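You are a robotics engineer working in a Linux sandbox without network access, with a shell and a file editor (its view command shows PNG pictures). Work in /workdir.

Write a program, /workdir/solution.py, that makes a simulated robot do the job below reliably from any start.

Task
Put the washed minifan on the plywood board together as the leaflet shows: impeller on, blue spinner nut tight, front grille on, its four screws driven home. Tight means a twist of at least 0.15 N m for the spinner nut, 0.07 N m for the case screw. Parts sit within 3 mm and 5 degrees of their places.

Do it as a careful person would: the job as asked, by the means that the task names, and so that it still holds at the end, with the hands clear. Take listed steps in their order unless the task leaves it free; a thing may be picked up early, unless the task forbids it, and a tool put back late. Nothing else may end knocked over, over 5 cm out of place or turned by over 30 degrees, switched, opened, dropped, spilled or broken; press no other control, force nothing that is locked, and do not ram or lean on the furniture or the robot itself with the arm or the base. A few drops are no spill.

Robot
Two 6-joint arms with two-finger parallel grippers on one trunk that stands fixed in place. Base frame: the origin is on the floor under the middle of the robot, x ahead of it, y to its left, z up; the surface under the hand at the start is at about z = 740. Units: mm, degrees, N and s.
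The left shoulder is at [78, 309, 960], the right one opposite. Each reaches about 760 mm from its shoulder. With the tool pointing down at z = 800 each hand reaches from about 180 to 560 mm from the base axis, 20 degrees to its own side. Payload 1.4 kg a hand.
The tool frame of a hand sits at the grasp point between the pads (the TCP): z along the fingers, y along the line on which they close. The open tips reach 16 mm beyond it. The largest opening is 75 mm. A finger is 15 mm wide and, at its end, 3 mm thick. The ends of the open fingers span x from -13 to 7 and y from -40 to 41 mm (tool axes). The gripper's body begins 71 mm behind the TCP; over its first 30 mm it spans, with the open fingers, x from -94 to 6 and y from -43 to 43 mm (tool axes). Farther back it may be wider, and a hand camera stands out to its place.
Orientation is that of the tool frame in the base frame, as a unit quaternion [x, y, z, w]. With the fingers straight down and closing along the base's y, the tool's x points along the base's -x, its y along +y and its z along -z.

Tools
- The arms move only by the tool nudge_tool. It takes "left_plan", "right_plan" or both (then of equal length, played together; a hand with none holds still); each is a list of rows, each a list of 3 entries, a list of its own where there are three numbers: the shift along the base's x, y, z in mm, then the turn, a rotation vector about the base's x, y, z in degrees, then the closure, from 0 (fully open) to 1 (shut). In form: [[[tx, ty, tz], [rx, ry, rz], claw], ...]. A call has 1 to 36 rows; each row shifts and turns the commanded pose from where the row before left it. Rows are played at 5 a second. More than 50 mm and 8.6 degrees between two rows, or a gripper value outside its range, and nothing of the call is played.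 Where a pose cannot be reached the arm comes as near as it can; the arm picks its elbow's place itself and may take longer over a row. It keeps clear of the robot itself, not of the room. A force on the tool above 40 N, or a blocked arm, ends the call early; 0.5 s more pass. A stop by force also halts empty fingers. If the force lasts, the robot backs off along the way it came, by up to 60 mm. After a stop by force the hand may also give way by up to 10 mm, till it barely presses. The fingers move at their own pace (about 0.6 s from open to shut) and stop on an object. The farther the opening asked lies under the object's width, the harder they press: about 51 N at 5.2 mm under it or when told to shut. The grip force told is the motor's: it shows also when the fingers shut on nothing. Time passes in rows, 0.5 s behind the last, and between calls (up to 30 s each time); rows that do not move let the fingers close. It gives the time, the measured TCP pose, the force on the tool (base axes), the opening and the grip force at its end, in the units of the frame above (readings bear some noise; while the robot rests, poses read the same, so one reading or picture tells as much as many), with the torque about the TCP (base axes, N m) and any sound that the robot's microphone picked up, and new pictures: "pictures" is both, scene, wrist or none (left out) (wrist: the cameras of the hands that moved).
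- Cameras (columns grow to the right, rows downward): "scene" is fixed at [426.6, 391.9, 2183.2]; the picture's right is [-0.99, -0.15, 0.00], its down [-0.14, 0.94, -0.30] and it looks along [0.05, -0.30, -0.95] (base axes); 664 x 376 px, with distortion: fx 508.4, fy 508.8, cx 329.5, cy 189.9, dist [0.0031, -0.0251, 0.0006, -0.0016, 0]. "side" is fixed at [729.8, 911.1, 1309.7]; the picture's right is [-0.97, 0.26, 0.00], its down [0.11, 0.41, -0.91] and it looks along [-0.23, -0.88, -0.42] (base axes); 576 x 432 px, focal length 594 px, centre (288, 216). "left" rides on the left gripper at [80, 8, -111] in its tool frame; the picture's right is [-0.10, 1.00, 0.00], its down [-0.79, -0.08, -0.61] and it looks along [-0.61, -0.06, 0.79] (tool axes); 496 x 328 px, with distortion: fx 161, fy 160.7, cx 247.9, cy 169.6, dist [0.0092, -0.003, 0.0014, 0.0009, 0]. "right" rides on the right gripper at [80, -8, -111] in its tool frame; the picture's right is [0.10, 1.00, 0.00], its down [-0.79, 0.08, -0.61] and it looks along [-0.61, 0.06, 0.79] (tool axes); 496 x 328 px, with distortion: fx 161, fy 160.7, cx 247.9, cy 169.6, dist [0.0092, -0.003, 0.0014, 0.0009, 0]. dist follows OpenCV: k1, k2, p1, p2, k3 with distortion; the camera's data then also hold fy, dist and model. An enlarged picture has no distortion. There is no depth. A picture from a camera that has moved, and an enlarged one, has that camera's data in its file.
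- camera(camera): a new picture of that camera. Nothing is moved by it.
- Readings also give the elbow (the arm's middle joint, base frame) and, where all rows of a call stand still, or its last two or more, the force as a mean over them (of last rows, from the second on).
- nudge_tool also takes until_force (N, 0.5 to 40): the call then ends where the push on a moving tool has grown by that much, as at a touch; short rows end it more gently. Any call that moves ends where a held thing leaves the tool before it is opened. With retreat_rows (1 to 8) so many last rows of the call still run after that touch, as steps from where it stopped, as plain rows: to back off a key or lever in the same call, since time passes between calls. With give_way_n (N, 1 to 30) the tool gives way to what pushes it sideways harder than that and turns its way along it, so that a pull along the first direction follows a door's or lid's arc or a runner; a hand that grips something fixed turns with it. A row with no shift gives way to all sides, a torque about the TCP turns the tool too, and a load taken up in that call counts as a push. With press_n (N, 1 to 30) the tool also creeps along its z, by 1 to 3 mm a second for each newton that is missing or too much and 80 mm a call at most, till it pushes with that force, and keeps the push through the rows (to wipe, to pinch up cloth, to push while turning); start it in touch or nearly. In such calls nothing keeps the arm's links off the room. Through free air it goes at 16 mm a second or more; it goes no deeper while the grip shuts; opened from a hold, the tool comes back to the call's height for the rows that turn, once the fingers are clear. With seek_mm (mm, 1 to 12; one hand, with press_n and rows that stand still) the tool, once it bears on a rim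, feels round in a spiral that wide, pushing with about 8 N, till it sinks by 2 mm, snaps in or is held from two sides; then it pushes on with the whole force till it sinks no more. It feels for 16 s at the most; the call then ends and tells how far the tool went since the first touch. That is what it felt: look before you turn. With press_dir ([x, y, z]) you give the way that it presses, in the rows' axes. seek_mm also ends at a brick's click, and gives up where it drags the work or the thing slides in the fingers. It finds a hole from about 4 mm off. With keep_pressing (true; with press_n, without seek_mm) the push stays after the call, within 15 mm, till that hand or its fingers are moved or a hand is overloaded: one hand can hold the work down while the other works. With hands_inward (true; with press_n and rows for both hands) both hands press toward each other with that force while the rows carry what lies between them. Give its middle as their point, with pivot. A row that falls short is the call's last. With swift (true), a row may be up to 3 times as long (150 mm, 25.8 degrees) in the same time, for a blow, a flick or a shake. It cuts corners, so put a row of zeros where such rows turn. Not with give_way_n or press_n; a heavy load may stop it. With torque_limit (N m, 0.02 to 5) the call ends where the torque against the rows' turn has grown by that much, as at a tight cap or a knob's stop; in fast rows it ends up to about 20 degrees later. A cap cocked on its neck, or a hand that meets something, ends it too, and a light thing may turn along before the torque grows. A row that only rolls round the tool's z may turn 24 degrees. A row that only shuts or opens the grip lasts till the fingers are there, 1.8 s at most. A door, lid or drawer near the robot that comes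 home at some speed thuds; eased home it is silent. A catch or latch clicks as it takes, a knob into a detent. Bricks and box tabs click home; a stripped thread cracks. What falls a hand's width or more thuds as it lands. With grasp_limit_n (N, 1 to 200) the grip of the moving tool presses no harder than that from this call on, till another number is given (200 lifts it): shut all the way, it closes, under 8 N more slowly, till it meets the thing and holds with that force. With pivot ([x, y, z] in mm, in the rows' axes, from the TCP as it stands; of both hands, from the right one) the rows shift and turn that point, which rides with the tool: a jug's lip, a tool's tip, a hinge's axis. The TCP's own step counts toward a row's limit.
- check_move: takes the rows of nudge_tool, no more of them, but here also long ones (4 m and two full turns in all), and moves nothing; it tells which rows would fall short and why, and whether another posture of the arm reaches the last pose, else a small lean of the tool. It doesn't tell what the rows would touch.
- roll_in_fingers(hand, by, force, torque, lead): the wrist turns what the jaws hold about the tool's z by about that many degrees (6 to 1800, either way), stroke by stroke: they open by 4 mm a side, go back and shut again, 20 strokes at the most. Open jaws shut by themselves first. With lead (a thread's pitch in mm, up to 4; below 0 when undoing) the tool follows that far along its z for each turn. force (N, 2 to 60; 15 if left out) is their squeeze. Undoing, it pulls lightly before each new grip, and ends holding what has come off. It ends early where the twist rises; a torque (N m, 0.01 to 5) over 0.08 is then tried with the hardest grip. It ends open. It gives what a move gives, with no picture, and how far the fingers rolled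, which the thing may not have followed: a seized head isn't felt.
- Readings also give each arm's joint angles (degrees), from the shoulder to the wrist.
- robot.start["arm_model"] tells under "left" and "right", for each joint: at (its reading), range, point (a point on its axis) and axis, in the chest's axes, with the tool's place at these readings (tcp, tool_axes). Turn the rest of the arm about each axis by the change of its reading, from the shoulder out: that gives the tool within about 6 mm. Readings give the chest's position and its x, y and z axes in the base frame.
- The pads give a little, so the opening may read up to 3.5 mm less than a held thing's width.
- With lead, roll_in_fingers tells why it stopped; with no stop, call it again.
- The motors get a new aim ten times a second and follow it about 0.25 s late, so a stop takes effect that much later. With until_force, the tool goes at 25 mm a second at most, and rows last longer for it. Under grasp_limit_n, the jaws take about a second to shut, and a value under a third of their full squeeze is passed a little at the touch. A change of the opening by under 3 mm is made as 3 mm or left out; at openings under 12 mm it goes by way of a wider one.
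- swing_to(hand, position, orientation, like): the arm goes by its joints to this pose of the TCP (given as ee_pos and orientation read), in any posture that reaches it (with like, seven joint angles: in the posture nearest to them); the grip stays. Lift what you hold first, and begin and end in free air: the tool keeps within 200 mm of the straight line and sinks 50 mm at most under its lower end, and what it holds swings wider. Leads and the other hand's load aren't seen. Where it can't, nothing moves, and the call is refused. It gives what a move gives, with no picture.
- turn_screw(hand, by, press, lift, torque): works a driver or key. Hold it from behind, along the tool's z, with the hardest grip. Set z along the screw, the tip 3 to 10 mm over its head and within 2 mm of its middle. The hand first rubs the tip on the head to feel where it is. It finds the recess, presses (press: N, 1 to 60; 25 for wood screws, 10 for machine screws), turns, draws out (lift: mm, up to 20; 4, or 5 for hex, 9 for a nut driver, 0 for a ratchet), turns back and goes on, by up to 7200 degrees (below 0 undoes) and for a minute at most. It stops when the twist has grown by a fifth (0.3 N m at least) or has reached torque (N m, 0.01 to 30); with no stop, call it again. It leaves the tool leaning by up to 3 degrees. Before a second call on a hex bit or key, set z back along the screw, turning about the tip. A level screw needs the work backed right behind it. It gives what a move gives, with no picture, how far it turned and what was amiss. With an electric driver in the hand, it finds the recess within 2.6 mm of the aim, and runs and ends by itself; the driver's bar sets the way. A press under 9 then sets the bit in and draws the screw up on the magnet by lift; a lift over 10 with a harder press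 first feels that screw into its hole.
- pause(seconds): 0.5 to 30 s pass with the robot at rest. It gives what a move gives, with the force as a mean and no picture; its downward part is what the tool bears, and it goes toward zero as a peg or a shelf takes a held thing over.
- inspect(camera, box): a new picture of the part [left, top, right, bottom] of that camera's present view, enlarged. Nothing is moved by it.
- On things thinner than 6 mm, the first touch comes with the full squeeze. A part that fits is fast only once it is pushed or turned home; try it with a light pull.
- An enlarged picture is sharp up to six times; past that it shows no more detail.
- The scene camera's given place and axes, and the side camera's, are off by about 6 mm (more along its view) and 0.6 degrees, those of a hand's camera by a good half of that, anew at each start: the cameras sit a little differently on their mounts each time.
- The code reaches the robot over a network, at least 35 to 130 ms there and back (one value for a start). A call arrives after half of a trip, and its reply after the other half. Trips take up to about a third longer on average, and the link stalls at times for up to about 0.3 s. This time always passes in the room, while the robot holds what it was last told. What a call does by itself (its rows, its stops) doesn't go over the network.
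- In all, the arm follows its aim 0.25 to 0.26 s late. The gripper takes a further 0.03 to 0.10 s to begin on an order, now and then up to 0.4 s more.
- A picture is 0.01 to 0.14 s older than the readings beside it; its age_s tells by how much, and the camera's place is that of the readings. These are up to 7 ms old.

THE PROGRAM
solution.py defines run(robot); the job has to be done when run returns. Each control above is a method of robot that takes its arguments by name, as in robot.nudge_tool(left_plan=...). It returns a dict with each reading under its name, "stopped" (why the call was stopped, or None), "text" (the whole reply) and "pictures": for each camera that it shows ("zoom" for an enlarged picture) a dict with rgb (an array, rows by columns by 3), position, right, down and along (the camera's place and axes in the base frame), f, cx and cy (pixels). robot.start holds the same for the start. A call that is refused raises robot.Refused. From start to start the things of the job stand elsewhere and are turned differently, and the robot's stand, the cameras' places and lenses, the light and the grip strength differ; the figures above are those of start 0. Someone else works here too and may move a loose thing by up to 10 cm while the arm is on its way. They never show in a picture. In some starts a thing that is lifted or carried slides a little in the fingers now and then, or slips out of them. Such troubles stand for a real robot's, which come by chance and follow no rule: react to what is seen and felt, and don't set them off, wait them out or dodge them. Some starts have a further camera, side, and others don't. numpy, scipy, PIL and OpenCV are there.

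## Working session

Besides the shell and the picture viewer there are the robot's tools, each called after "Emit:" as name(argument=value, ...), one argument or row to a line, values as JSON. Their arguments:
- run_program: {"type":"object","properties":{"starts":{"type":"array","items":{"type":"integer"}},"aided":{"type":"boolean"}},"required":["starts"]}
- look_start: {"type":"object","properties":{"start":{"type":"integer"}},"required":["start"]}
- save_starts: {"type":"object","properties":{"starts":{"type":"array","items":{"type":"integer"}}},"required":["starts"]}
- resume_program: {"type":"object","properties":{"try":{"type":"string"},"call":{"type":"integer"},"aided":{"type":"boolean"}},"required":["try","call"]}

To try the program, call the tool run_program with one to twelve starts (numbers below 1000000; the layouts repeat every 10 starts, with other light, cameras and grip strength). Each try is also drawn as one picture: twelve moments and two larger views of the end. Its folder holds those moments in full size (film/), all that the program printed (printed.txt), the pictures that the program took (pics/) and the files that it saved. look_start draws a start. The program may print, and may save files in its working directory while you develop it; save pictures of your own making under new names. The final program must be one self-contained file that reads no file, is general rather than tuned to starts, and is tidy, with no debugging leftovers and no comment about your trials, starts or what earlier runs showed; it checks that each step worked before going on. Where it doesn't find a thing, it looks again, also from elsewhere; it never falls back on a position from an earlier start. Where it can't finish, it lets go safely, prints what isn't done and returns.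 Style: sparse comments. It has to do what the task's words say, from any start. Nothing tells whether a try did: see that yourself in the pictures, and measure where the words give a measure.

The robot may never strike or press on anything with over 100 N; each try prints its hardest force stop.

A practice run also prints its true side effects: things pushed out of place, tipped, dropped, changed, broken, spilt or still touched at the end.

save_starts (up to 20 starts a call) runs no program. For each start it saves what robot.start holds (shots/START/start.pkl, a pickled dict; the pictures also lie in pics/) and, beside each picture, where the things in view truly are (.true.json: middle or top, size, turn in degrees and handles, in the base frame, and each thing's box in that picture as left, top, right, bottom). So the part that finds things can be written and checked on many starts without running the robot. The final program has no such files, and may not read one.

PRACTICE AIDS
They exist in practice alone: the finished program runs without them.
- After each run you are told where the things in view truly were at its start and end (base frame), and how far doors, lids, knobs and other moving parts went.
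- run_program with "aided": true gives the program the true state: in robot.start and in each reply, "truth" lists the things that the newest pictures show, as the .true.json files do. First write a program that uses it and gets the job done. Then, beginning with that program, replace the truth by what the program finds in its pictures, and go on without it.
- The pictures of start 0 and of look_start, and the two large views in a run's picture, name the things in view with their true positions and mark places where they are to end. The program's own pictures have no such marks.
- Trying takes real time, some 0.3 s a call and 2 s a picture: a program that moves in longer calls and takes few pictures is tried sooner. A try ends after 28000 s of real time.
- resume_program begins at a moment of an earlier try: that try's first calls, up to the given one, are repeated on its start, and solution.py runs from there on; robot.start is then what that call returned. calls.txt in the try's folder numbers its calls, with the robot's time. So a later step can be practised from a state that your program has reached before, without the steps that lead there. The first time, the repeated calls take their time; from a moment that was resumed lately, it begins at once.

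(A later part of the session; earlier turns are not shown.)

View /workdir/v/a.png

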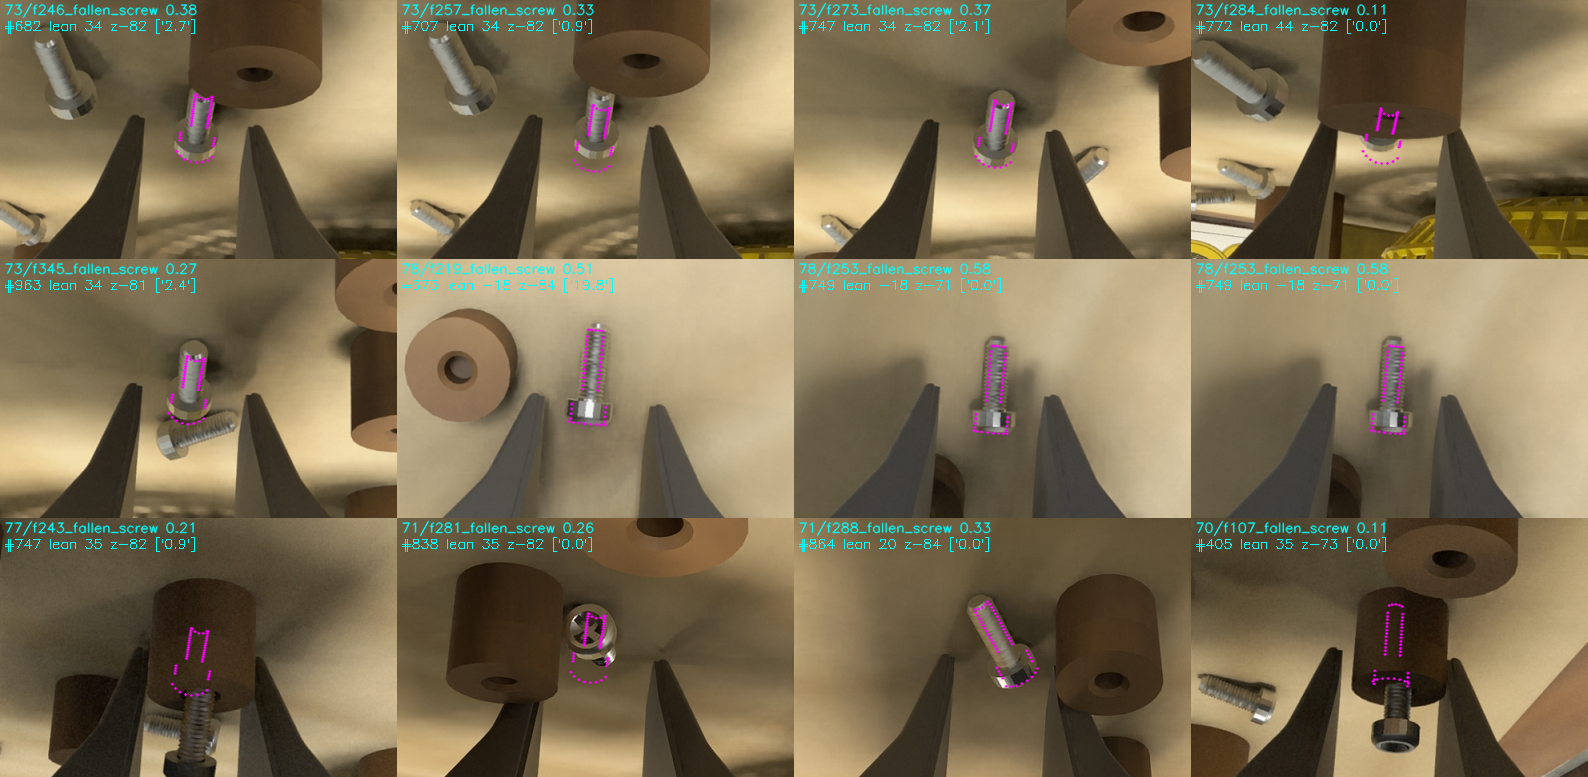

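```bash
cd /workdir; cat dev/ed.py; cp -r src old/src_040; cat dev/mock.py
```

```text
def sub(p,*pairs):
    p='/workdir/'+p; s=open(p).read()
    for a,b in pairs:
        assert s.count(a)==1,(p,a,s.count(a))
        s=s.replace(a,b)
    open(p,'w').write(s)
def cut(p,a,b,new):
    p='/workdir/'+p; s=open(p).read(); i=s.index(a); j=s.index(b,i) if b else len(s); open(p,'w').write(s[:i]+new+s[j:])
import sys,glob,pickle,json,time,traceback
for f in sorted(glob.glob('/workdir/src/*.py')): exec(compile(open(f).read(),f,'exec'))
np.set_printoptions(precision=1,suppress=True,linewidth=170)
class Refused(Exception): pass
class Thing:
    def __init__(s,part,T): s.part,s.T,s.hand,s.on,s.turns=part,T,None,None,0
class World:
    Refused=Refused
    def __init__(w,n,slip=0,catch=0,blind=0,seed=0,verbose=False):
        w.start=pickle.load(open(f'/workdir/shots/{n}/start.pkl','rb')); w.rng=np.random.default_rng(seed); w.slip,w.catch,w.blind,w.v=slip,catch,blind,verbose
        th={}
        for f in glob.glob(f'/workdir/shots/{n}/pics/*.true.json'):
            for t in json.load(open(f))['things']: th[t['name']]=t
        c=th['cross screwdriver']; w.board=pose((*c['centre'][:2],841),rot(Z*(c['yaw']-90)))@shift(-325,11); w.board0=w.board
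        loc=lambda name:at(inv(w.board),th[name]['centre'])*(1,1,0)-87*Z
        w.things=[Thing(IMPELLER,pose(loc('fan impeller'))),Thing(NUT,pose(loc('spinner nut'))),Thing(GRILLE,pose(loc('front grille'))@GRILLE.rest),
                  Thing(DRIVER,pose(loc('cross screwdriver')-55*Y)@spin(-90)@DRIVER.rest)]+[Thing(UPRIGHT_SCREW,pose(h+(STANDING-SCREW)*Z)) for h in HOLDERS]
        w.imp,w.nut,w.gr,w.dr=w.things[:4]; w.screws=w.things[4:]; w.dr0=w.board@w.dr.T
        for s in w.screws: s.on='holder'
        w.T,w.gap,w.base,w.mount,w.held,w.twist={},{},{},{},{},{}
        for s in('left','right'):
            h=Hand(w,s); w.T[s],w.gap[s],w.base[s],w.mount[s],w.held[s],w.twist[s]=h.reading,75,h.base,h.mount,None,0
        w.t=0; w.calls=0; w.pics=0; w.caught=False
    def where(w,t): return w.T[t.hand]@t.T if t.hand else w.board@t.T
    def reply(w,stopped=None,text=''):
        o=dict(stopped=stopped,text=text,time=w.t); w.calls+=1; w.t+=.1
        for s in w.T: o.update({s+'_ee_pos':w.T[s][:3,3].tolist(),s+'_orientation':Rotation.from_matrix(w.T[s][:3,:3]).as_quat().tolist(),s+'_finger_gap':w.gap[s],s+'_ft_force':[0,0,0],s+'_moment':[0,0,w.twist[s]],s+'_grasp_force':0,s+'_joint angles':[0]*7})
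        return o
    def short(w,s,T):
        q=inverse(w.base[s],T)
        if norm(offset(forward(w.base[s],q),T))>1.5 or (q<LOWEST-2).any() or (q>HIGHEST+2).any(): return 'limit %s'%q
        p=at(T,HAND_HULL)
        if off_trunk(T)<22 or ((p[:,0]<110)&(abs(p[:,1])<420)&(p[:,2]<1040)).any(): return 'trunk %s'%p[p[:,0].argmin()]
    def check_move(w,**k):
        (name,rows),=k.items(); s=name[:-5]; T=w.T[s]; assert 1<=len(rows)<=36
        if sum(norm(r[0]) for r in rows)>4000 or sum(norm(r[1]) for r in rows)>720: raise Refused('long')
        for a,b,c in rows:
            T=pose(T[:3,3]+a,rot(b)@T[:3,:3])
            if w.short(s,T): return w.reply(text='fall short')
        return w.reply()
    def say(w,*a):
        if w.v: print('  t%.0f'%w.t,*a)
    def drop(w,s,fell=False):
        t=w.held[s]; w.held[s]=None; w.twist[s]=0
        if t=='peg': return
        T=inv(w.board)@w.where(t); t.hand=None; p=T[:3,3]; yaw=heading(T[:3,0])
        if t in(w.imp,w.nut,w.gr) and norm(p[:2])<4 and not fell:
            t.on='fan'; t.T=shift(z={w.imp:IMPELLER_SEAT,w.nut:max(NUT_START-t.turns,NUT_SEAT),w.gr:0}[t])@spin(yaw)
        elif t in w.screws and not fell and T[2,2]>.95 and np.linalg.norm((HOLES-p)[:,:2],axis=1).min()<3:
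            t.on='hole'; t.T=pose(HOLES[np.linalg.norm((HOLES-p)[:,:2],axis=1).argmin()]+(HEAD_LOOSE-SCREW)*Z)
            if w.rng.random()<w.catch/2: t.T=shift(4,1,4)@t.T
        elif t in w.screws and not fell and T[2,2]>.95 and np.linalg.norm((HOLDERS-p)[:,:2],axis=1).min()<3: t.on='holder'; t.T=pose(p*(1,1,0)+(STANDING-70-SCREW)*Z)
        else:
            part=(LYING_SCREW if (w.rng.random()<.5 if fell else T[2,2]<.9) else UPTURNED_SCREW if fell and w.rng.random()<.6 else UPRIGHT_SCREW) if t in w.screws else t.part; t.on=None; m=at(T,part.middle)
            if fell:
                m=m+w.rng.normal(0,15,3); m[:2]=unit(m[:2])*max(norm(m[:2]),215 if t is w.gr else 135 if t in w.screws else 180)
            if len(part.turns)==2: yaw=w.rng.uniform(0,360) if fell else heading(T[:3,2])
            if not fell and abs(m[2]+87-at(part.rest,part.middle)[2])>6: print('   !! released in the air',part.name,m)
            t.T=pose((m[0],m[1],-87-14*(abs(m[:2])>BOARD_SIZE/2).any()))@spin(yaw)@pose(-at(part.rest,part.middle)*X)@part.rest
        w.say('fell' if fell else 'released',t.part.name,t.on,t.T[:3,3])
    def nudge_tool(w,swift=False,torque_limit=None,grasp_limit_n=None,**k):
        (name,rows),=k.items(); s=name[:-5]; json.dumps(rows,allow_nan=False); assert 1<=len(rows)<=36
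        for a,b,c in rows:
            if norm(a)>50*(1+2*swift) or norm(b)>8.6*(1+2*swift) or not 0<=c<=1: traceback.print_stack(limit=5); raise Refused('row %s'%[a,b,c])
        w.t+=.5; tw0=w.twist[s]
        for a,b,c in rows:
            w.t+=.2; old=w.T[s]; cmd=getattr(w,'cmd'+s,old); cmd=pose(cmd[:3,3]+a,rot(b)@cmd[:3,:3]); why=w.short(s,cmd)
            if why:
                print('   !! short',s,why,[f.name for f in traceback.extract_stack()[-7:-2]]); setattr(w,'cmd'+s,old); return w.reply(text='out of reach')
            setattr(w,'cmd'+s,cmd); w.T[s]=cmd; t=w.held[s]
            o='left' if s=='right' else 'right'; d=np.linalg.norm(at(cmd,np.vstack([HAND_HULL,[0,0,15]]))[:,None]-at(w.T[o],np.vstack([HAND_HULL,[0,0,15]])),axis=2).min()
            if d<50: print('   !! hands near',int(d),[f.name for f in traceback.extract_stack()[-7:-2]])
            if t=='peg': w.board=w.board@drawn((cmd[:3,3]-old[:3,3])@w.board[:3,:3]*(X+Y))
            elif t:
                p=at(inv(w.board),w.where(t)[:3,3]); floor=-1e3; sc=None
                if t is w.dr:
                    for x in w.screws:
                        if norm((x.T[:3,3]-p)[:2])<(8 if getattr(w,'inrec',0) else 3): sc=x; floor=x.T[2,3]+SCREW-1.5
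                elif t in w.screws:
                    if np.linalg.norm((HOLES-p)[:,:2],axis=1).min()<8: floor=HEAD_LOOSE-SCREW+8*w.caught
                elif norm(p[:2])<8: floor={w.imp:IMPELLER_SEAT+39*w.caught,w.nut:max(NUT_START-t.turns,NUT_SEAT)+4*w.caught,w.gr:5*w.caught}[t]
                touch=p[2]<floor; w.inrec=touch
                if touch: w.T[s]=shift(z=floor-p[2])@cmd
                if touch and sc: w.T[s]=pose(w.board[:3,:3]@((sc.T[:3,3]-p)*(X+Y)))@w.T[s]
                if p[2]>floor+6: w.caught=w.rng.random()<w.catch and t.on!='fan'
                x=sc if sc else t if t is w.nut else None; w.twist[s]=0
                if touch and x:
                    x.turns-=b[2]/360; full=5.5 if x is w.nut else 4.3/.7; w.twist[s]=min(max(x.turns-full,0)*360*.01,.5)
                    if sc: sc.T[2,3]=max(HEAD_LOOSE-.7*x.turns,HEAD_HOME)-SCREW
                    if torque_limit and w.twist[s]-tw0>torque_limit: setattr(w,'cmd'+s,w.T[s]); return w.reply('torque')
                if not touch and t.fall is not None and norm(a)>4 and p[2]>-70:
                    t.fall-=1
                    if t.fall<0: w.drop(s,True); w.gap[s]=0; return w.reply('what it held has left the tool')
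            for x in w.screws:
                q=at(inv(cmd)@w.where(x),2*Z)
                if not x.hand and x.T[2,2]<-.9 and abs(abs(q[1])-w.gap[s]/2-3)<3 and norm(q[::2]-(0,10))<10:
                    x.T=pose(x.T[:3,3]-SCREW*Z)@spin(heading((cmd[:3,3]-old[:3,3])@w.board[:3,:3])+180)@shift(-8)@LYING_SCREW.rest; print('   tipped')
            want=75*(1-c)
            if t:
                if want>w.gap[s]+1: w.drop(s,t!='peg' and 'dtravel' in sys._getframe(1).f_code.co_name); w.gap[s]=want
            else:
                if want<w.gap[s]-1:
                    q=at(inv(cmd)@w.board,PEG-6*Z)
                    if norm(q-(0,0,10))<10 and want<17: w.held[s]='peg'; want=17
                    for x in w.things:
                        q=at(inv(cmd)@w.where(x),x.part.grip)
                        if not x.hand and abs(q[1])<5 and norm(q-(0,0,10))<12 and want<x.part.width<w.gap[s]:
                            x.T=inv(cmd)@w.where(x); x.hand=s; w.held[s]=x; want=x.part.width-1.5; w.caught=False
                            x.fall=w.rng.integers(2,25) if w.rng.random()<w.slip and x.on!='fan' else None
                            if x.on!='fan': w.say('grasped',x.part.name,q)
                w.gap[s]=want
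        return w.reply()
    def inspect(w,camera,box):
        P=w.start['pictures'][camera]; C=w.T[camera]@w.mount[camera]; w.pics+=1; w.t+=.25
        assert 0<=box[0]<box[2]<=496 and 0<=box[1]<box[3]<=328,box
        k=496/(box[2]-box[0]); im=np.zeros((int((box[3]-box[1])*k),496,3),np.uint8); im[:]=(190,150,100)
        d=dict(rgb=im,position=C[:3,3],right=C[:3,0],down=C[:3,1],along=C[:3,2],f=P['f']*k,cx=(P['cx']-box[0])*k,cy=(P['cy']-box[1])*k); sh=Shot(d)
        def paint(T,r,z0,z1,col):
            p=at(T,[q+z*Z for q in circle(r) for z in(z0,z1)])
            if sh.local(p)[:,2].min()>10: cv2.fillConvexPoly(im,cv2.convexHull(np.clip(sh.pixel(p),-3e3,3e3).astype(np.int32)),col)
        paint(w.board,90,-50,0,(220,200,30)); paint(w.where(w.gr),105,5,15,(220,200,30)); paint(w.where(w.imp),52,15,25,(220,220,220)); paint(w.where(w.nut),14,0,19,(20,60,200)); paint(w.where(w.dr),16,127,190,(30,30,30))
        for s in w.screws: paint(w.where(s),3.2,0,18,(150,150,150))
        o=w.reply(); o['pictures']=dict(zoom=d); return o
Hand.pushing=lambda s,T,p,f:pose(f/3)@T
class Fit:
    def __init__(s,shot,model,guess,doubt,tries=4):
        assert doubt.shape==(6,6) and np.isfinite(doubt).all(); w=W
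        c={cage:[w.board] if w.gr.on!='fan' else [],holders:[w.board],open_fingers:[guess],grille:[w.where(w.gr)],impeller:[w.where(w.imp)],nut:[w.where(w.nut)],driver_tip:[w.where(w.dr)],screwdriver:[w.where(w.dr)],
           head_on_ear:[w.where(x) for x in w.screws if x.on=='hole'],fallen_screw:[w.where(x) for x in w.screws],screw_on_head:[w.where(x) for x in w.screws],screw_over_ear:[w.where(x) for x in w.screws],ear:[w.board@pose(h,rot(Z*heading(h))) for h in HOLES],screw_in_holder:[w.where(x) for x in w.screws if x.on=='holder']}[model]
        s.pose,s.score,s.count,s.information=guess,.2,len(Edges(shot,model,guess).points),np.linalg.inv(spread(.5,.2))
        for T in c:
            a=offset(T,guess)[5]
            if model in(cage,grille): T=T@spin(a-wrap(a,90))
            elif model not in (holders,ear):
                for _ in range(3): T=T@spin(offset(T,guess)[5])
            x=offset(guess,T)
            if x@np.linalg.inv(doubt+spread(.5,.5))@x<20 and w.rng.random()>=w.blind:
                s.pose,s.count=T,len(Edges(shot,model,T).points); s.score=.9 if s.count>8 else 0
        if s.score<.5 or s.count<30: w.say('fit',model.__name__,s.score,s.count)
if __name__=='__main__':
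    kw=eval('dict(%s)'%(sys.argv[2] if len(sys.argv)>2 else ''))
    for n in eval(sys.argv[1]):
        t0=time.time(); print('== start',n); W=World(n%20,**dict(dict(seed=n),**kw)); _p=print
        def print(*a): _p('t%.0f'%W.t,*a) if not str(a[0]).startswith('Done') else _p('%s %.0f;'%(a[0][6:-1],W.t),end=' ')
        try: run(W)
        except Exception: traceback.print_exc()
        print=_p
        print('\n  sim %.0f s, %d calls, %d pics, cpu %.0f'%(W.t,W.calls,W.pics,time.time()-t0),'board',offset(W.board0,W.board),'driver',at(inv(W.dr0)@W.where(W.dr),DRIVER.middle)-DRIVER.middle,[round(float(t.T[2,3]),1) for t in W.things],flush=True)
```

```bash
cd /workdir && wc src/*.py && cat src/a_geom.py src/b_vision.py src/c_parts.py
```

```text
   91   281  2076 src/a_geom.py
  263  1761 13594 src/b_vision.py
  178  1185  7852 src/c_parts.py
  279  1876 13926 src/d_arm.py
  189  1210  8526 src/e_board.py
  268  1795 13465 src/f_loose.py
  111   532  4256 src/g_fan.py
  206  1183  9448 src/h_screws.py
  180   967  7851 src/i_drive.py
   35   137  1339 src/j_run.py
 1800 10927 82333 total
from contextlib import suppress
from itertools import cycle, islice

import cv2
import numpy as np
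from scipy.spatial.transform import Rotation

# Units: mm, degrees, N. A pose is a 4 x 4 matrix.
X, Y, Z = np.eye(3)


def norm(v):
    return float(np.linalg.norm(v))


def unit(v):
    return np.asarray(v, float) / np.linalg.norm(v, axis=-1, keepdims=True)


def rot(v):
    return cv2.Rodrigues(np.radians(np.asarray(v, float)))[0]


def rotvec(R):
    return np.degrees(Rotation.from_matrix(R[:3, :3]).as_rotvec())


def pose(p=(0, 0, 0), R=np.eye(3)):
    T = np.eye(4)
    T[:3, :3], T[:3, 3] = R, p
    return T


def shift(x=0, y=0, z=0):
    return pose((x, y, z))


def spin(angle):
    return pose(R=rot(Z * angle))


def inv(T):
    return np.linalg.inv(T)


def at(T, points):
    return np.asarray(points, float) @ T[:3, :3].T + T[:3, 3]


def stepped(T, x):
    return T @ pose(x[:3], rot(x[3:]))


def offset(A, B):
    """The shift and turn, in the axes of A, that lead from A to B."""
    D = inv(A) @ B
    return np.r_[D[:3, 3], rotvec(D)]


def heading(v):
    return float(np.degrees(np.arctan2(v[1], v[0])))


def between(a, b):
    return float(np.degrees(np.arccos(np.clip(unit(a) @ unit(b), -1, 1))))


def wrap(angle, period=360):
    return (angle + period / 2) % period - period / 2


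def slopes(function, n, step=0.01):
    """The Jacobian of a function of n numbers, at zero."""
    zero = function(np.zeros(n))
    return np.stack([(function(step * e) - zero) / step for e in np.eye(n)], -1)


def spread(*deviations):
    """A pose's covariance from deviations along and about its axes: two numbers, or six."""
    return np.diag(np.repeat(deviations, 6 // len(deviations)) ** 2.0)


def carried(doubt, T):
    """The covariance of G @ T, given that of G."""
    slope = slopes(lambda x: offset(T, stepped(np.eye(4), x) @ T), 6)
    return slope @ doubt @ slope.T


def leaning(yaw, lean):
    """Tool axes with level jaws, the fingers leaning from straight down toward yaw."""
    return rot(Z * yaw) @ rot(-Y * lean) @ np.diag([-1.0, 1, -1])


# ---------------------------------------------------------------- pictures

TONES = {
    "light": lambda r, g, b: r + g + b + 40,
    "dark": lambda r, g, b: -(r + g + b + 40),
    "yellow": lambda r, g, b: np.maximum(np.minimum(r, g) - b, 0) + 15,
    "blue": lambda r, g, b: np.maximum(b - r + 20, 0) + 25,
    "orange": lambda r, g, b: np.maximum(r - 1.2 * g, 0) + 15,
    "white": lambda r, g, b: 100 * (b + 10) / (r + 10),
    "metal": lambda r, g, b: -(r + 40) ** 1.35 / (b + 40),
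}


class Shot:
    """An undistorted picture with its camera's pose."""

    def __init__(self, picture, camera=None):
        self.rgb = np.asarray(picture["rgb"], np.float32)
        self.f, self.centre = picture["f"], np.array([picture["cx"], picture["cy"]])
        if camera is None:
            axes = np.column_stack([picture[k] for k in ("right", "down", "along")])
            camera = pose(picture["position"], Rotation.from_matrix(axes).as_matrix())
        self.camera = camera
        self.free = np.ones(self.rgb.shape[:2], np.uint8)
        self.cache = {}

    def local(self, points):
        return (points - self.camera[:3, 3]) @ self.camera[:3, :3]

    def pixel(self, points):
        q = self.local(points)
        return self.centre + self.f * q[..., :2] / np.maximum(q[..., 2:], 1)

    def ray(self, pixel):
        d = (np.asarray(pixel, float) - self.centre) / self.f
        return np.concatenate([d, np.ones_like(d[..., :1])], -1) @ self.camera[:3, :3].T

    def on_plane(self, pixel, frame, z):
        """Where the pixel's ray meets the height z of frame, in that frame."""
        eye, d = at(inv(frame), self.camera[:3, 3]), self.ray(pixel) @ frame[:3, :3]
        return eye + d * (z - eye[2]) / d[..., 2:]

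    def hide(self, points):
        hull = cv2.convexHull(np.clip(self.pixel(points), -3000, 3000).astype(np.int32))
        cv2.fillConvexPoly(self.free, hull, 0)

    def hide_gripper(self, T, gap):
        for hull in gripper_hulls(gap):
            self.hide(at(T, hull))

    def sees(self, pixel):
        u, v = np.round(pixel[..., 0]).astype(int), np.round(pixel[..., 1]).astype(int)
        h, w = self.free.shape
        return (u > 2) & (u < w - 3) & (v > 2) & (v < h - 3) & (self.free[v.clip(0, h - 1), u.clip(0, w - 1)] > 0)

    def tone(self, name, blur=0.7):
        """A grey picture in which one kind of surface stands out."""
        if (name, blur) not in self.cache:
            self.cache[name, blur] = cv2.GaussianBlur(TONES[name](*np.moveaxis(self.rgb, 2, 0)), (0, 0), blur)
        return self.cache[name, blur]


class Ground:
    """A shot redrawn from straight above, at one height of a frame, 2 mm to a cell."""

    def __init__(self, shot, frame, z, half_x, half_y):
        x, y = np.meshgrid(np.arange(-half_x, half_x, 2.0), np.arange(-half_y, half_y, 2.0))
        self.points = np.dstack([x, y, np.full_like(x, z)])
        pixel = shot.pixel(at(frame, self.points))
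        self.seen = shot.sees(pixel)
        self.r, self.g, self.b = np.moveaxis(sample(shot.rgb, pixel), 2, 0) + 1

    def yellow(self):
        return self.seen & (self.b < 0.45 * self.g) & (self.g > 0.72 * self.r) & (self.g > 50)

    def pale(self):
        """Less coloured than the wood round it."""
        tint = self.b / self.r
        wood = self.seen & (tint > 0.35) & (abs(self.points[..., :2]) < BOARD_SIZE / 2).all(2)
        return self.seen & (tint > 1.17 * np.percentile(tint[wood if wood.any() else self.seen], 45))

    def white(self):
        return self.pale() & (self.b < 1.25 * self.r) & (self.b > 0.8 * np.median(self.b[self.seen]))

    def black(self):
        return self.pale() & (self.r < 0.6 * np.median(self.r[self.seen]))

    def blue(self):
        return self.seen & (self.b > 1.6 * self.r) & (self.b > 1.1 * self.g)

    def blobs(self, mask, area, bridge):
        """The middle and the heading of each patch of about this area, the likeliest first."""
        mask = cv2.morphologyEx(mask.astype(np.uint8), cv2.MORPH_OPEN, np.ones((2, 2), np.uint8))
        mask = cv2.morphologyEx(mask, cv2.MORPH_CLOSE, np.ones((bridge // 2 | 1,) * 2, np.uint8))
        _, labels, stats, _ = cv2.connectedComponentsWithStats(mask)
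        misfit = abs(np.log(4 * stats[:, 4] / area))
        for k in (k for k in np.argsort(misfit) if k and misfit[k] < 1.2):
            points = self.points[labels == k]
            yield points.mean(0), heading(np.linalg.eigh(np.cov(points[:, :2].T))[1][:, 1])

    def peaks(self, mask, radius, count):
        """The places round which the mask is densest, each with the share of the disc that it fills."""
        disc = cv2.getStructuringElement(cv2.MORPH_ELLIPSE, (int(radius) | 1,) * 2).astype(np.float32)
        share = cv2.filter2D(mask.astype(np.float32), -1, disc / disc.sum(), borderType=cv2.BORDER_CONSTANT)
        for _ in range(count):
            best = np.unravel_index(share.argmax(), share.shape)
            yield self.points[best], float(share[best])
            share[np.linalg.norm(self.points - self.points[best], axis=2) < 1.4 * radius] = 0


def sample(image, pixel):
    pixel = np.asarray(pixel, np.float32)
    flat = pixel.reshape(-1, pixel.shape[-2], 2)
    out = cv2.remap(image, flat[..., 0], flat[..., 1], cv2.INTER_LINEAR, borderMode=cv2.BORDER_REPLICATE)
    return out.reshape(pixel.shape[:-1] + image.shape[2:])


class Outline:
    """Points on a thing's edges. At each, its tone falls toward the direction out."""

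    def __init__(self, eye):
        self.eye, self.parts = eye, []

    def add(self, points, along, out, tone, signed=True, weight=1.0, keep=None):
        shown = slice(None) if keep is None else keep(points)
        points, along, out = (np.broadcast_to(a, points.shape)[shown] for a in (points, along, out))
        n = len(points)
        self.parts.append((points, along, out, np.full(n, tone, "U8"), np.full(n, signed), np.full(n, weight)))

    def ring(self, centre, radius, n, tone, side=0, hole=False, slope=0.0, **how):
        """side: 1 for the half that faces the eye, -1 for the other half."""
        a = (np.arange(n) + 0.5) * 2 * np.pi / n
        out = np.c_[np.cos(a), np.sin(a), 0 * a]
        points = np.asarray(centre, float) + radius * out
        shown = side * np.einsum("ij,ij->i", self.eye - points, out + slope * Z) >= 0
        self.add(points[shown], np.cross(Z, out[shown]), out[shown] * (-1 if hole else 1), tone, **how)

    def line(self, a, b, n, out, tone, **how):
        self.add(np.linspace(a, b, n), unit(np.subtract(b, a)), np.asarray(out, float), tone, **how)

    def flanks(self, centre, radius, z0, z1, n, tone, upper=None, **how):
        """The two side lines of an upright cylinder, or of a cone with another upper radius."""
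        centre = np.array([centre[0], centre[1], 0.0])
        toward = (self.eye - centre) * (1, 1, 0)
        if norm(toward) > 1.2 * radius:
            for sign in (1, -1):
                out = rot(Z * sign * np.degrees(np.arccos(radius / norm(toward)))) @ unit(toward)
                self.line(centre + radius * out + z0 * Z, centre + (upper or radius) * out + z1 * Z, n, out, tone, **how)

    def band(self, z, radius, n, tone, out, **how):
        """The line between two colours round an upright cylinder, as far as it faces the eye."""
        a = np.radians(heading(self.eye) + np.linspace(-55, 55, n // 2))
        radial = np.c_[np.cos(a), np.sin(a), 0 * a]
        self.add(radius * radial + z * Z, np.cross(Z, radial), out, tone, **how)


def in_sight(eye, points, centre, radius, z0, z1, inner=0.0):
    """Whether the lines from the eye to the points pass clear of an upright cylinder or tube."""
    heights = np.linspace(z0, z1, 6)[:, None]
    t = (heights - points[:, 2]) / (eye[2] - points[:, 2])
    r = np.linalg.norm(points[:, :2] + t[..., None] * (eye - points)[:, :2] - centre[:2], axis=2)
    return ~((t > 1e-4) & (r < radius) & (r >= inner)).any(0)


class Edges:
    """An outline as one shot shows it with the thing at a given pose."""

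    def __init__(self, shot, model, T, margin=0):
        outline = Outline(at(inv(T), shot.camera[:3, 3]))
        model(outline)
        points, along, out, tone, signed, weight = (np.concatenate(a) for a in zip(*outline.parts))
        pixel = shot.pixel(at(T, points))
        tangent = shot.pixel(at(T, points + 0.1 * along)) - pixel + 1e-9
        normal = unit(tangent[:, ::-1] * (1, -1))
        normal *= np.sign(((shot.pixel(at(T, points + 0.1 * out)) - pixel) * normal).sum(1) + 1e-12)[:, None]
        size = np.array(shot.free.shape[::-1])
        shown = (abs(pixel - size / 2) < size / 2 + margin).all(1) if margin else shot.sees(pixel)
        self.points, self.pixel, self.normal = points[shown], pixel[shown], normal[shown]
        self.tone, self.signed, self.weight = tone[shown], signed[shown], weight[shown]

    def fall(self, shot, pixel, span, blur):
        """How much the tone falls across each edge at pixel[edge, candidate]: as it is, and as a share of it."""
        inside, outside = np.ones((2,) + pixel.shape[:2], np.float32)
        for name in set(self.tone):
            k = self.tone == name
            image, step = shot.tone(name, blur), self.normal[k, None] * span
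            inside[k], outside[k] = sample(image, pixel[k] - step), sample(image, pixel[k] + step)
        fall = np.where(self.signed[:, None], inside - outside, abs(inside - outside)) * shot.sees(pixel)
        return fall, 2 * fall / abs(inside + outside)

    def nearest(self, shot, reach):
        """The offset of the best edge along each normal, whether there is one, and its contrast."""
        s = np.arange(-reach - 1, reach + 1.01, 0.5)
        g, contrast = self.fall(shot, self.pixel[:, None] + self.normal[:, None] * s[:, None], 1.0, 0.7)
        peak = (g[:, 1:-1] >= g[:, :-2]) & (g[:, 1:-1] > g[:, 2:]) & (contrast[:, 1:-1] > 0.03)
        merit = peak * np.tanh(contrast[:, 1:-1] / 0.25) * np.exp(-(s[1:-1] / reach) ** 2)
        k, i = merit.argmax(1) + 1, np.arange(len(g))
        a, b, c = g[i, k - 1], g[i, k], g[i, k + 1]
        return s[k] + 0.25 * (a - c) / np.minimum(a - 2 * b + c, -1e-6), merit.max(1) > 0, contrast[i, k]


class Fit:
    """The pose of an outline in a shot, from a guess and its covariance. score is the share of edges found."""

    def __init__(self, shot, model, guess, doubt, tries=4):
        self.shot, self.model, self.guess, self.doubt = shot, model, guess, doubt
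        self.pose, self.score, self.merit, self.count = guess, 0.0, -np.inf, 0
        self.information = np.zeros((6, 6))
        for start in self.starts(tries):
            self.refine(start)

    def starts(self, tries):
        """Draws poses from the covariance and slides each over the picture."""
        shot, found = self.shot, []
        first = Edges(shot, self.model, self.guess, 40)
        if len(first.points) < 8:
            return []
        middle = first.points.mean(0)
        slope = slopes(lambda x: shot.pixel(at(stepped(self.guess, x), middle)), 6)
        scatter = slope @ self.doubt @ slope.T + 0.5 * np.eye(2)
        gain = self.doubt @ slope.T @ np.linalg.inv(scatter)
        reach = 3 * np.sqrt(scatter.diagonal().max())
        blur = float(np.clip(np.ceil(reach / 20), 1, 3))
        line = np.arange(-min(reach // blur, 45), min(reach // blur, 45) + 1) * blur
        grid = np.stack(np.meshgrid(line, line), -1).reshape(-1, 2)
        far = (grid @ np.linalg.inv(scatter) * grid).sum(1)
        grid, far = grid[far < 10], far[far < 10]
        draws = np.random.default_rng(0).multivariate_normal(np.zeros(6), self.doubt, tries)
        draws[0] = 0
        for x in draws - draws @ slope.T @ gain.T:
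            edges = Edges(shot, self.model, stepped(self.guess, x), 40)
            if len(edges.points) < 8:
                continue
            contrast = edges.fall(shot, edges.pixel[:, None] + grid, blur, blur)[1]
            merit = edges.weight @ np.tanh(contrast / 0.25) * np.exp(-far / 40)
            for _ in range(2):
                best = merit.argmax()
                found.append((merit[best], stepped(self.guess, x + gain @ grid[best])))
                merit[np.linalg.norm(grid - grid[best], axis=1) < 3 * blur] = -1e9
        return [self.guess] + [T for _, T in sorted(found, key=lambda item: -item[0])[:2 + tries // 3]]

    def refine(self, T):
        shot, prior = self.shot, np.linalg.inv(self.doubt)
        for reach in (7, 6, 4.5, 3.5, 2.5, 2, 1.5):
            edges = Edges(shot, self.model, T)
            if len(edges.points) < 8:
                return
            away, found, contrast = edges.nearest(shot, reach)
            slope = slopes(lambda x: (shot.pixel(at(stepped(T, x), edges.points)) * edges.normal).sum(1), 6)
            x, noise = np.zeros(6), max(reach / 4, 0.5)
            before, link = offset(self.guess, T), slopes(lambda x: offset(self.guess, stepped(T, x)), 6)
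            for _ in range(4):
                w = found * edges.weight / (1 + ((away - slope @ x) / noise) ** 2) / noise ** 2 / 3
                information = slope.T @ (w[:, None] * slope)
                x = np.linalg.solve(information + link.T @ prior @ link, slope.T @ (w * away) - link.T @ prior @ before)
            T = stepped(T, x)
        close = found * np.exp(-((away - slope @ x) / 1.2) ** 2) * edges.weight
        merit = close @ np.tanh(abs(contrast) / 0.15) - 0.5 * before @ prior @ before
        if merit > self.merit:
            self.pose, self.merit, self.information = T, merit, information
            self.score, self.count = close.sum() / edges.weight.sum(), len(close)


# ---------------------------------------------------------------- the parts
# Each part's frame has z up and its origin on the axis.

HOLES = 76.1 * np.array([[-1, 1, 0], [1, 1, 0], [1, -1, 0], [-1, -1, 0]])
HOLDERS = np.array([[174, -126, -70], [220, -126, -70], [174, -76, -70], [220, -76, -70.0]])
TABLE, BOARD, RIM_HEIGHT = 740.0, 14.0, 87.0
BOARD_SIZE = np.array([740, 330])
SCREW, STANDING = 18.5, 11.6


def posts(o):
    """The board's posts and the bosses in them, in the cage's frame."""
    clear = lambda p: in_sight(o.eye, p, 0 * Z, 100, -60, 12)
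    for hole in HOLES:
        o.flanks(hole, 16, -30, -80, 8, "dark", keep=clear)
        o.ring(hole - 85 * Z, 16, 16, "dark", side=1, keep=clear, weight=0.5)


def cage(o):
    """Origin at the height of the rim's top."""
    off_bosses = lambda p: np.linalg.norm(p[:, None, :2] - HOLES[:, :2], axis=2).min(1) > 18
    outside = lambda p: (np.hypot(p[:, 0], p[:, 1]) > 99) & in_sight(o.eye, p, 0 * Z, 93, -60, 0)
    o.ring((0, 0, 0), 80, 90, "yellow", side=1, hole=True)
    o.ring((0, 0, 0), 80, 90, "light", side=-1, hole=True)
    o.ring((0, 0, 0), 92, 100, "yellow", side=-1, keep=off_bosses)
    o.ring((0, 0, 0), 92, 100, "light", side=1, keep=off_bosses)
    o.ring((0, 0, -8), 91, 60, "yellow", side=1, keep=off_bosses, weight=0.5)
    o.ring((0, 0, -8), 80, 50, "yellow", side=-1, hole=True, weight=0.5)
    for hole in HOLES:
        o.ring(hole - 0.6 * Z, 2.2, 8, "light", hole=True)
        o.ring(hole - 1.5 * Z, 12, 20, "yellow", side=-1, keep=outside)
        o.ring(hole - 1.5 * Z, 12, 20, "light", side=1, keep=outside, weight=0.5)
        o.flanks(hole, 12, -4, -14, 3, "yellow", keep=outside)
    posts(o)


def holders(o):
    """The pegs in which the screws stand, in the cage's frame."""
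    for top in HOLDERS:
        o.flanks(top, 9, top[2] - 2, top[2] - 14, 6, "dark")
        o.ring(top - 17 * Z, 9, 20, "dark", side=1)
        o.ring(top, 9, 20, "dark", side=-1, keep=lambda p: in_sight(o.eye, p, top, 5.5, top[2] + 5, top[2] + 12))


def grille(o):
    """Origin where the cage has its own once the grille is on."""
    clear = lambda p: in_sight(o.eye, p, 0 * Z, 98, 3, 14) & (np.hypot(p[:, 0], p[:, 1]) > 101)
    past_knob = lambda p: in_sight(o.eye, p, 0 * Z, 23, 16, 33)
    o.ring((0, 0, 15), 79.8, 90, "yellow", hole=True, keep=past_knob)
    o.ring((0, 0, 15), 94, 90, "yellow", keep=past_knob, signed=False, weight=0.5)
    o.ring((0, 0, 10), 99, 90, "yellow", side=1, slope=1, keep=past_knob, signed=False, weight=0.5)
    o.ring((0, 0, 32.3), 17, 24, "yellow", hole=True)
    o.ring((0, 0, 32.3), 4.7, 10, "blue")
    for hole in HOLES:
        o.ring(hole + 5 * Z, 2.9, 10, "light", hole=True, side=-1, keep=clear)
        o.ring(hole + 3 * Z, 26, 36, "yellow", side=-1, keep=clear, weight=2)
        o.ring(hole - 2 * Z, 26, 36, "yellow", side=1, keep=clear, weight=2)


def ear(o):
    """One of the grille's ears, with the origin moved under its hole and x pointing outward."""
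    axis = -norm(HOLES[0]) * X
    clear = lambda p: in_sight(o.eye, p, axis, 97, 3, 15) & (np.linalg.norm((p - axis)[:, :2], axis=1) > 101)
    o.ring(5 * Z, 2.9, 24, "light", hole=True, side=-1, keep=clear, weight=2)
    o.ring(6 * Z, 3.9, 24, "light", hole=True, side=1, keep=clear)
    o.ring(6 * Z, 23, 72, "yellow", side=-1, slope=1, keep=clear, signed=False)
    o.ring(3 * Z, 26, 72, "yellow", side=1, slope=1, keep=clear, signed=False)
    o.ring(-2 * Z, 26, 72, "yellow", side=1, keep=clear, signed=False)
    o.ring(axis + 15 * Z, 79.8, 200, "yellow", hole=True, weight=0.5)


def impeller(o):
    """Origin under the hub."""
    o.ring((0, 0, 30), 4.3, 24, "light", hole=True, weight=2)
    o.ring((0, 0, 28.5), 16.2, 40, "light", side=1, signed=False)
    o.ring((0, 0, 28.5), 16.2, 40, "light", side=-1, signed=False, weight=0.5)
    o.flanks(0 * Z, 16.2, 17, 27, 8, "light", signed=False, weight=0.5)


def nut(o):
    """Origin under the nut."""
    o.ring((0, 0, 19), 12, 36, "blue", side=-1, slope=-2)
    o.ring((0, 0, 19), 12, 36, "light", side=1, signed=False, weight=0.3)
    o.flanks(0 * Z, 13.8, 3, 13, 10, "blue")
    o.ring((0, 0, 2.2), 13.8, 36, "blue", side=1)


def head(o):
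    """A screw has its origin in its tip."""
    o.ring(SCREW * Z, 2.85, 24, "light", hole=True)
    o.ring(SCREW * Z, 3.65, 24, "light", side=1)
    o.ring((SCREW - 1) * Z, 4.4, 24, "white", side=-1, weight=0.5)


def head_on_ear(o):
    head(o)
    o.ring((SCREW - 1) * Z, 4.45, 32, "white")


def shank(o, radius, tone, end):
    past_head = lambda p: in_sight(o.eye, p, 0 * Z, 4.8, SCREW - 5, SCREW)
    o.flanks(0 * Z, radius, 1.5, SCREW - 7, 14, tone, keep=past_head)
    o.band(*end, tone, -Z, keep=past_head)


def screw_over_ear(o):
    shank(o, 2.5, "white", (1, 2.5, 24))
    o.ring(SCREW * Z, 2.85, 24, "light", hole=True, weight=0.5)


def fallen_screw(o):
    """Lying, its sides mirror the wood, and only a narrower core looks grey."""
    if unit(o.eye)[2] > 0.8:
        shank(o, 2.5, "metal", (0.3, 2, 16))
        o.ring((SCREW - 1) * Z, 4.4, 24, "metal", side=-1)
        o.ring(SCREW * Z, 2.85, 16, "light", hole=True, weight=0.5)
    else:
        shank(o, 1.5, "metal", (0.3, 1.6, 10))
        o.flanks(0 * Z, 3.3, SCREW - 4, SCREW - 1.2, 4, "metal")
        o.band(SCREW - 0.8, 4.2, 16, "metal", Z)


def screw_on_head(o):
    o.ring((SCREW - 4) * Z, 4.5, 32, "metal", keep=lambda p: in_sight(-o.eye, -p, 0 * Z, 2.8, 5 - SCREW, 0))
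    o.flanks(0 * Z, 2.5, 1.5, 6, 4, "metal")
    o.ring(0 * Z, 1.6, 16, "light")


def screw_in_holder(o):
    top = SCREW - STANDING
    head(o)
    o.flanks(0 * Z, 2.5, top + 1, top + 4, 4, "white")
    o.flanks(0 * Z, 9, top - 2.4, top - 14.4, 10, "dark")
    o.ring((top - 17) * Z, 9, 24, "dark", side=1)
    o.ring(top * Z, 9, 24, "dark", side=-1, keep=lambda p: in_sight(o.eye, p, 0 * Z, 5.5, SCREW - 6, SCREW + 1))


def driver_tip(o):
    """Origin in the tip, z toward the handle."""
    off_handle = lambda p: in_sight(o.eye, p, 0 * Z, 14, 103, 190)
    o.flanks(0 * Z, 2.9, 4, 13, 8, "dark", upper=3)
    o.band(14, 3, 8, "dark", Z)
    o.flanks(0 * Z, 3, 16, 98, 20, "light", signed=False, weight=0.5, keep=off_handle)
    o.flanks(0 * Z, 13.2, 106, 123, 8, "orange")
    o.band(126.2, 13, 24, "orange", Z)


def screwdriver(o):
    driver_tip(o)
    o.flanks(0 * Z, 13.8, 129, 148, 8, "dark", upper=16.6)
    o.flanks(0 * Z, 16.9, 152, 186, 8, "dark")
    o.flanks(0 * Z, 16.6, 191, 196, 4, "orange", upper=15.6)
    o.band(189.5, 16, 24, "orange", -Z)


# A finger's edges as the hand's camera sees them: x, distance from the pad's plane, z (tool axes).
FINGER_BACK = np.array([[6, 3.15, 13], [6, 6, -3], [6, 7.4, -11], [6, 11.7, -22], [6, 18.75, -38]])
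FINGER_FACE = np.array([[-4.6, -0.1, 15], [-18.2, 0.2, 2], [-26.7, 0.7, -8], [-38, 1.5, -20], [-53.8, 3, -34]])


def open_fingers(o):
    for sign in (1, -1):
        place = lambda p: (np.asarray(p) + (0, 37.5, 0)) * (1, sign, 1)
        for edge, out in ((FINGER_BACK, sign * Y), (FINGER_FACE, -sign * Y)):
            for a, b in zip(edge, edge[1:]):
                o.line(place(a + 0.1 * (b - a)), place(b + 0.1 * (a - b)), 8, out, "dark")
        o.line(place((3, -0.1, 15)), place((-3.7, -0.1, 15)), 6, -sign * Y, "dark")
        o.line(place((6, 1.1, 15.5)), place((6, 1.9, 15.5)), 4, Z, "dark")


def gripper_hulls(gap):
    """Convex pieces that cover the gripper, in tool axes."""
    tip = [[8, -1, 17], [8, 4, 17], [-6, -1, 17], [8, 9, -11], [8, -1, -11], [-31, -0.5, -11]]
    root = [[8, 9, -11], [8, -1, -11], [-31, -0.5, -11], [8, 30, -58], [8, 30, -72], [8, -1, -72], [-80, 2, -58]]
    body = [[x, sign * y, z] for x in (-96, 14) for sign in (1, -1) for y, z in ((50, -66), (62, -110))]
    return [(np.array(piece) + (0, gap / 2, 0)) * (1, sign, 1) for piece in (tip, root) for sign in (1, -1)] + [np.array(body)]
```

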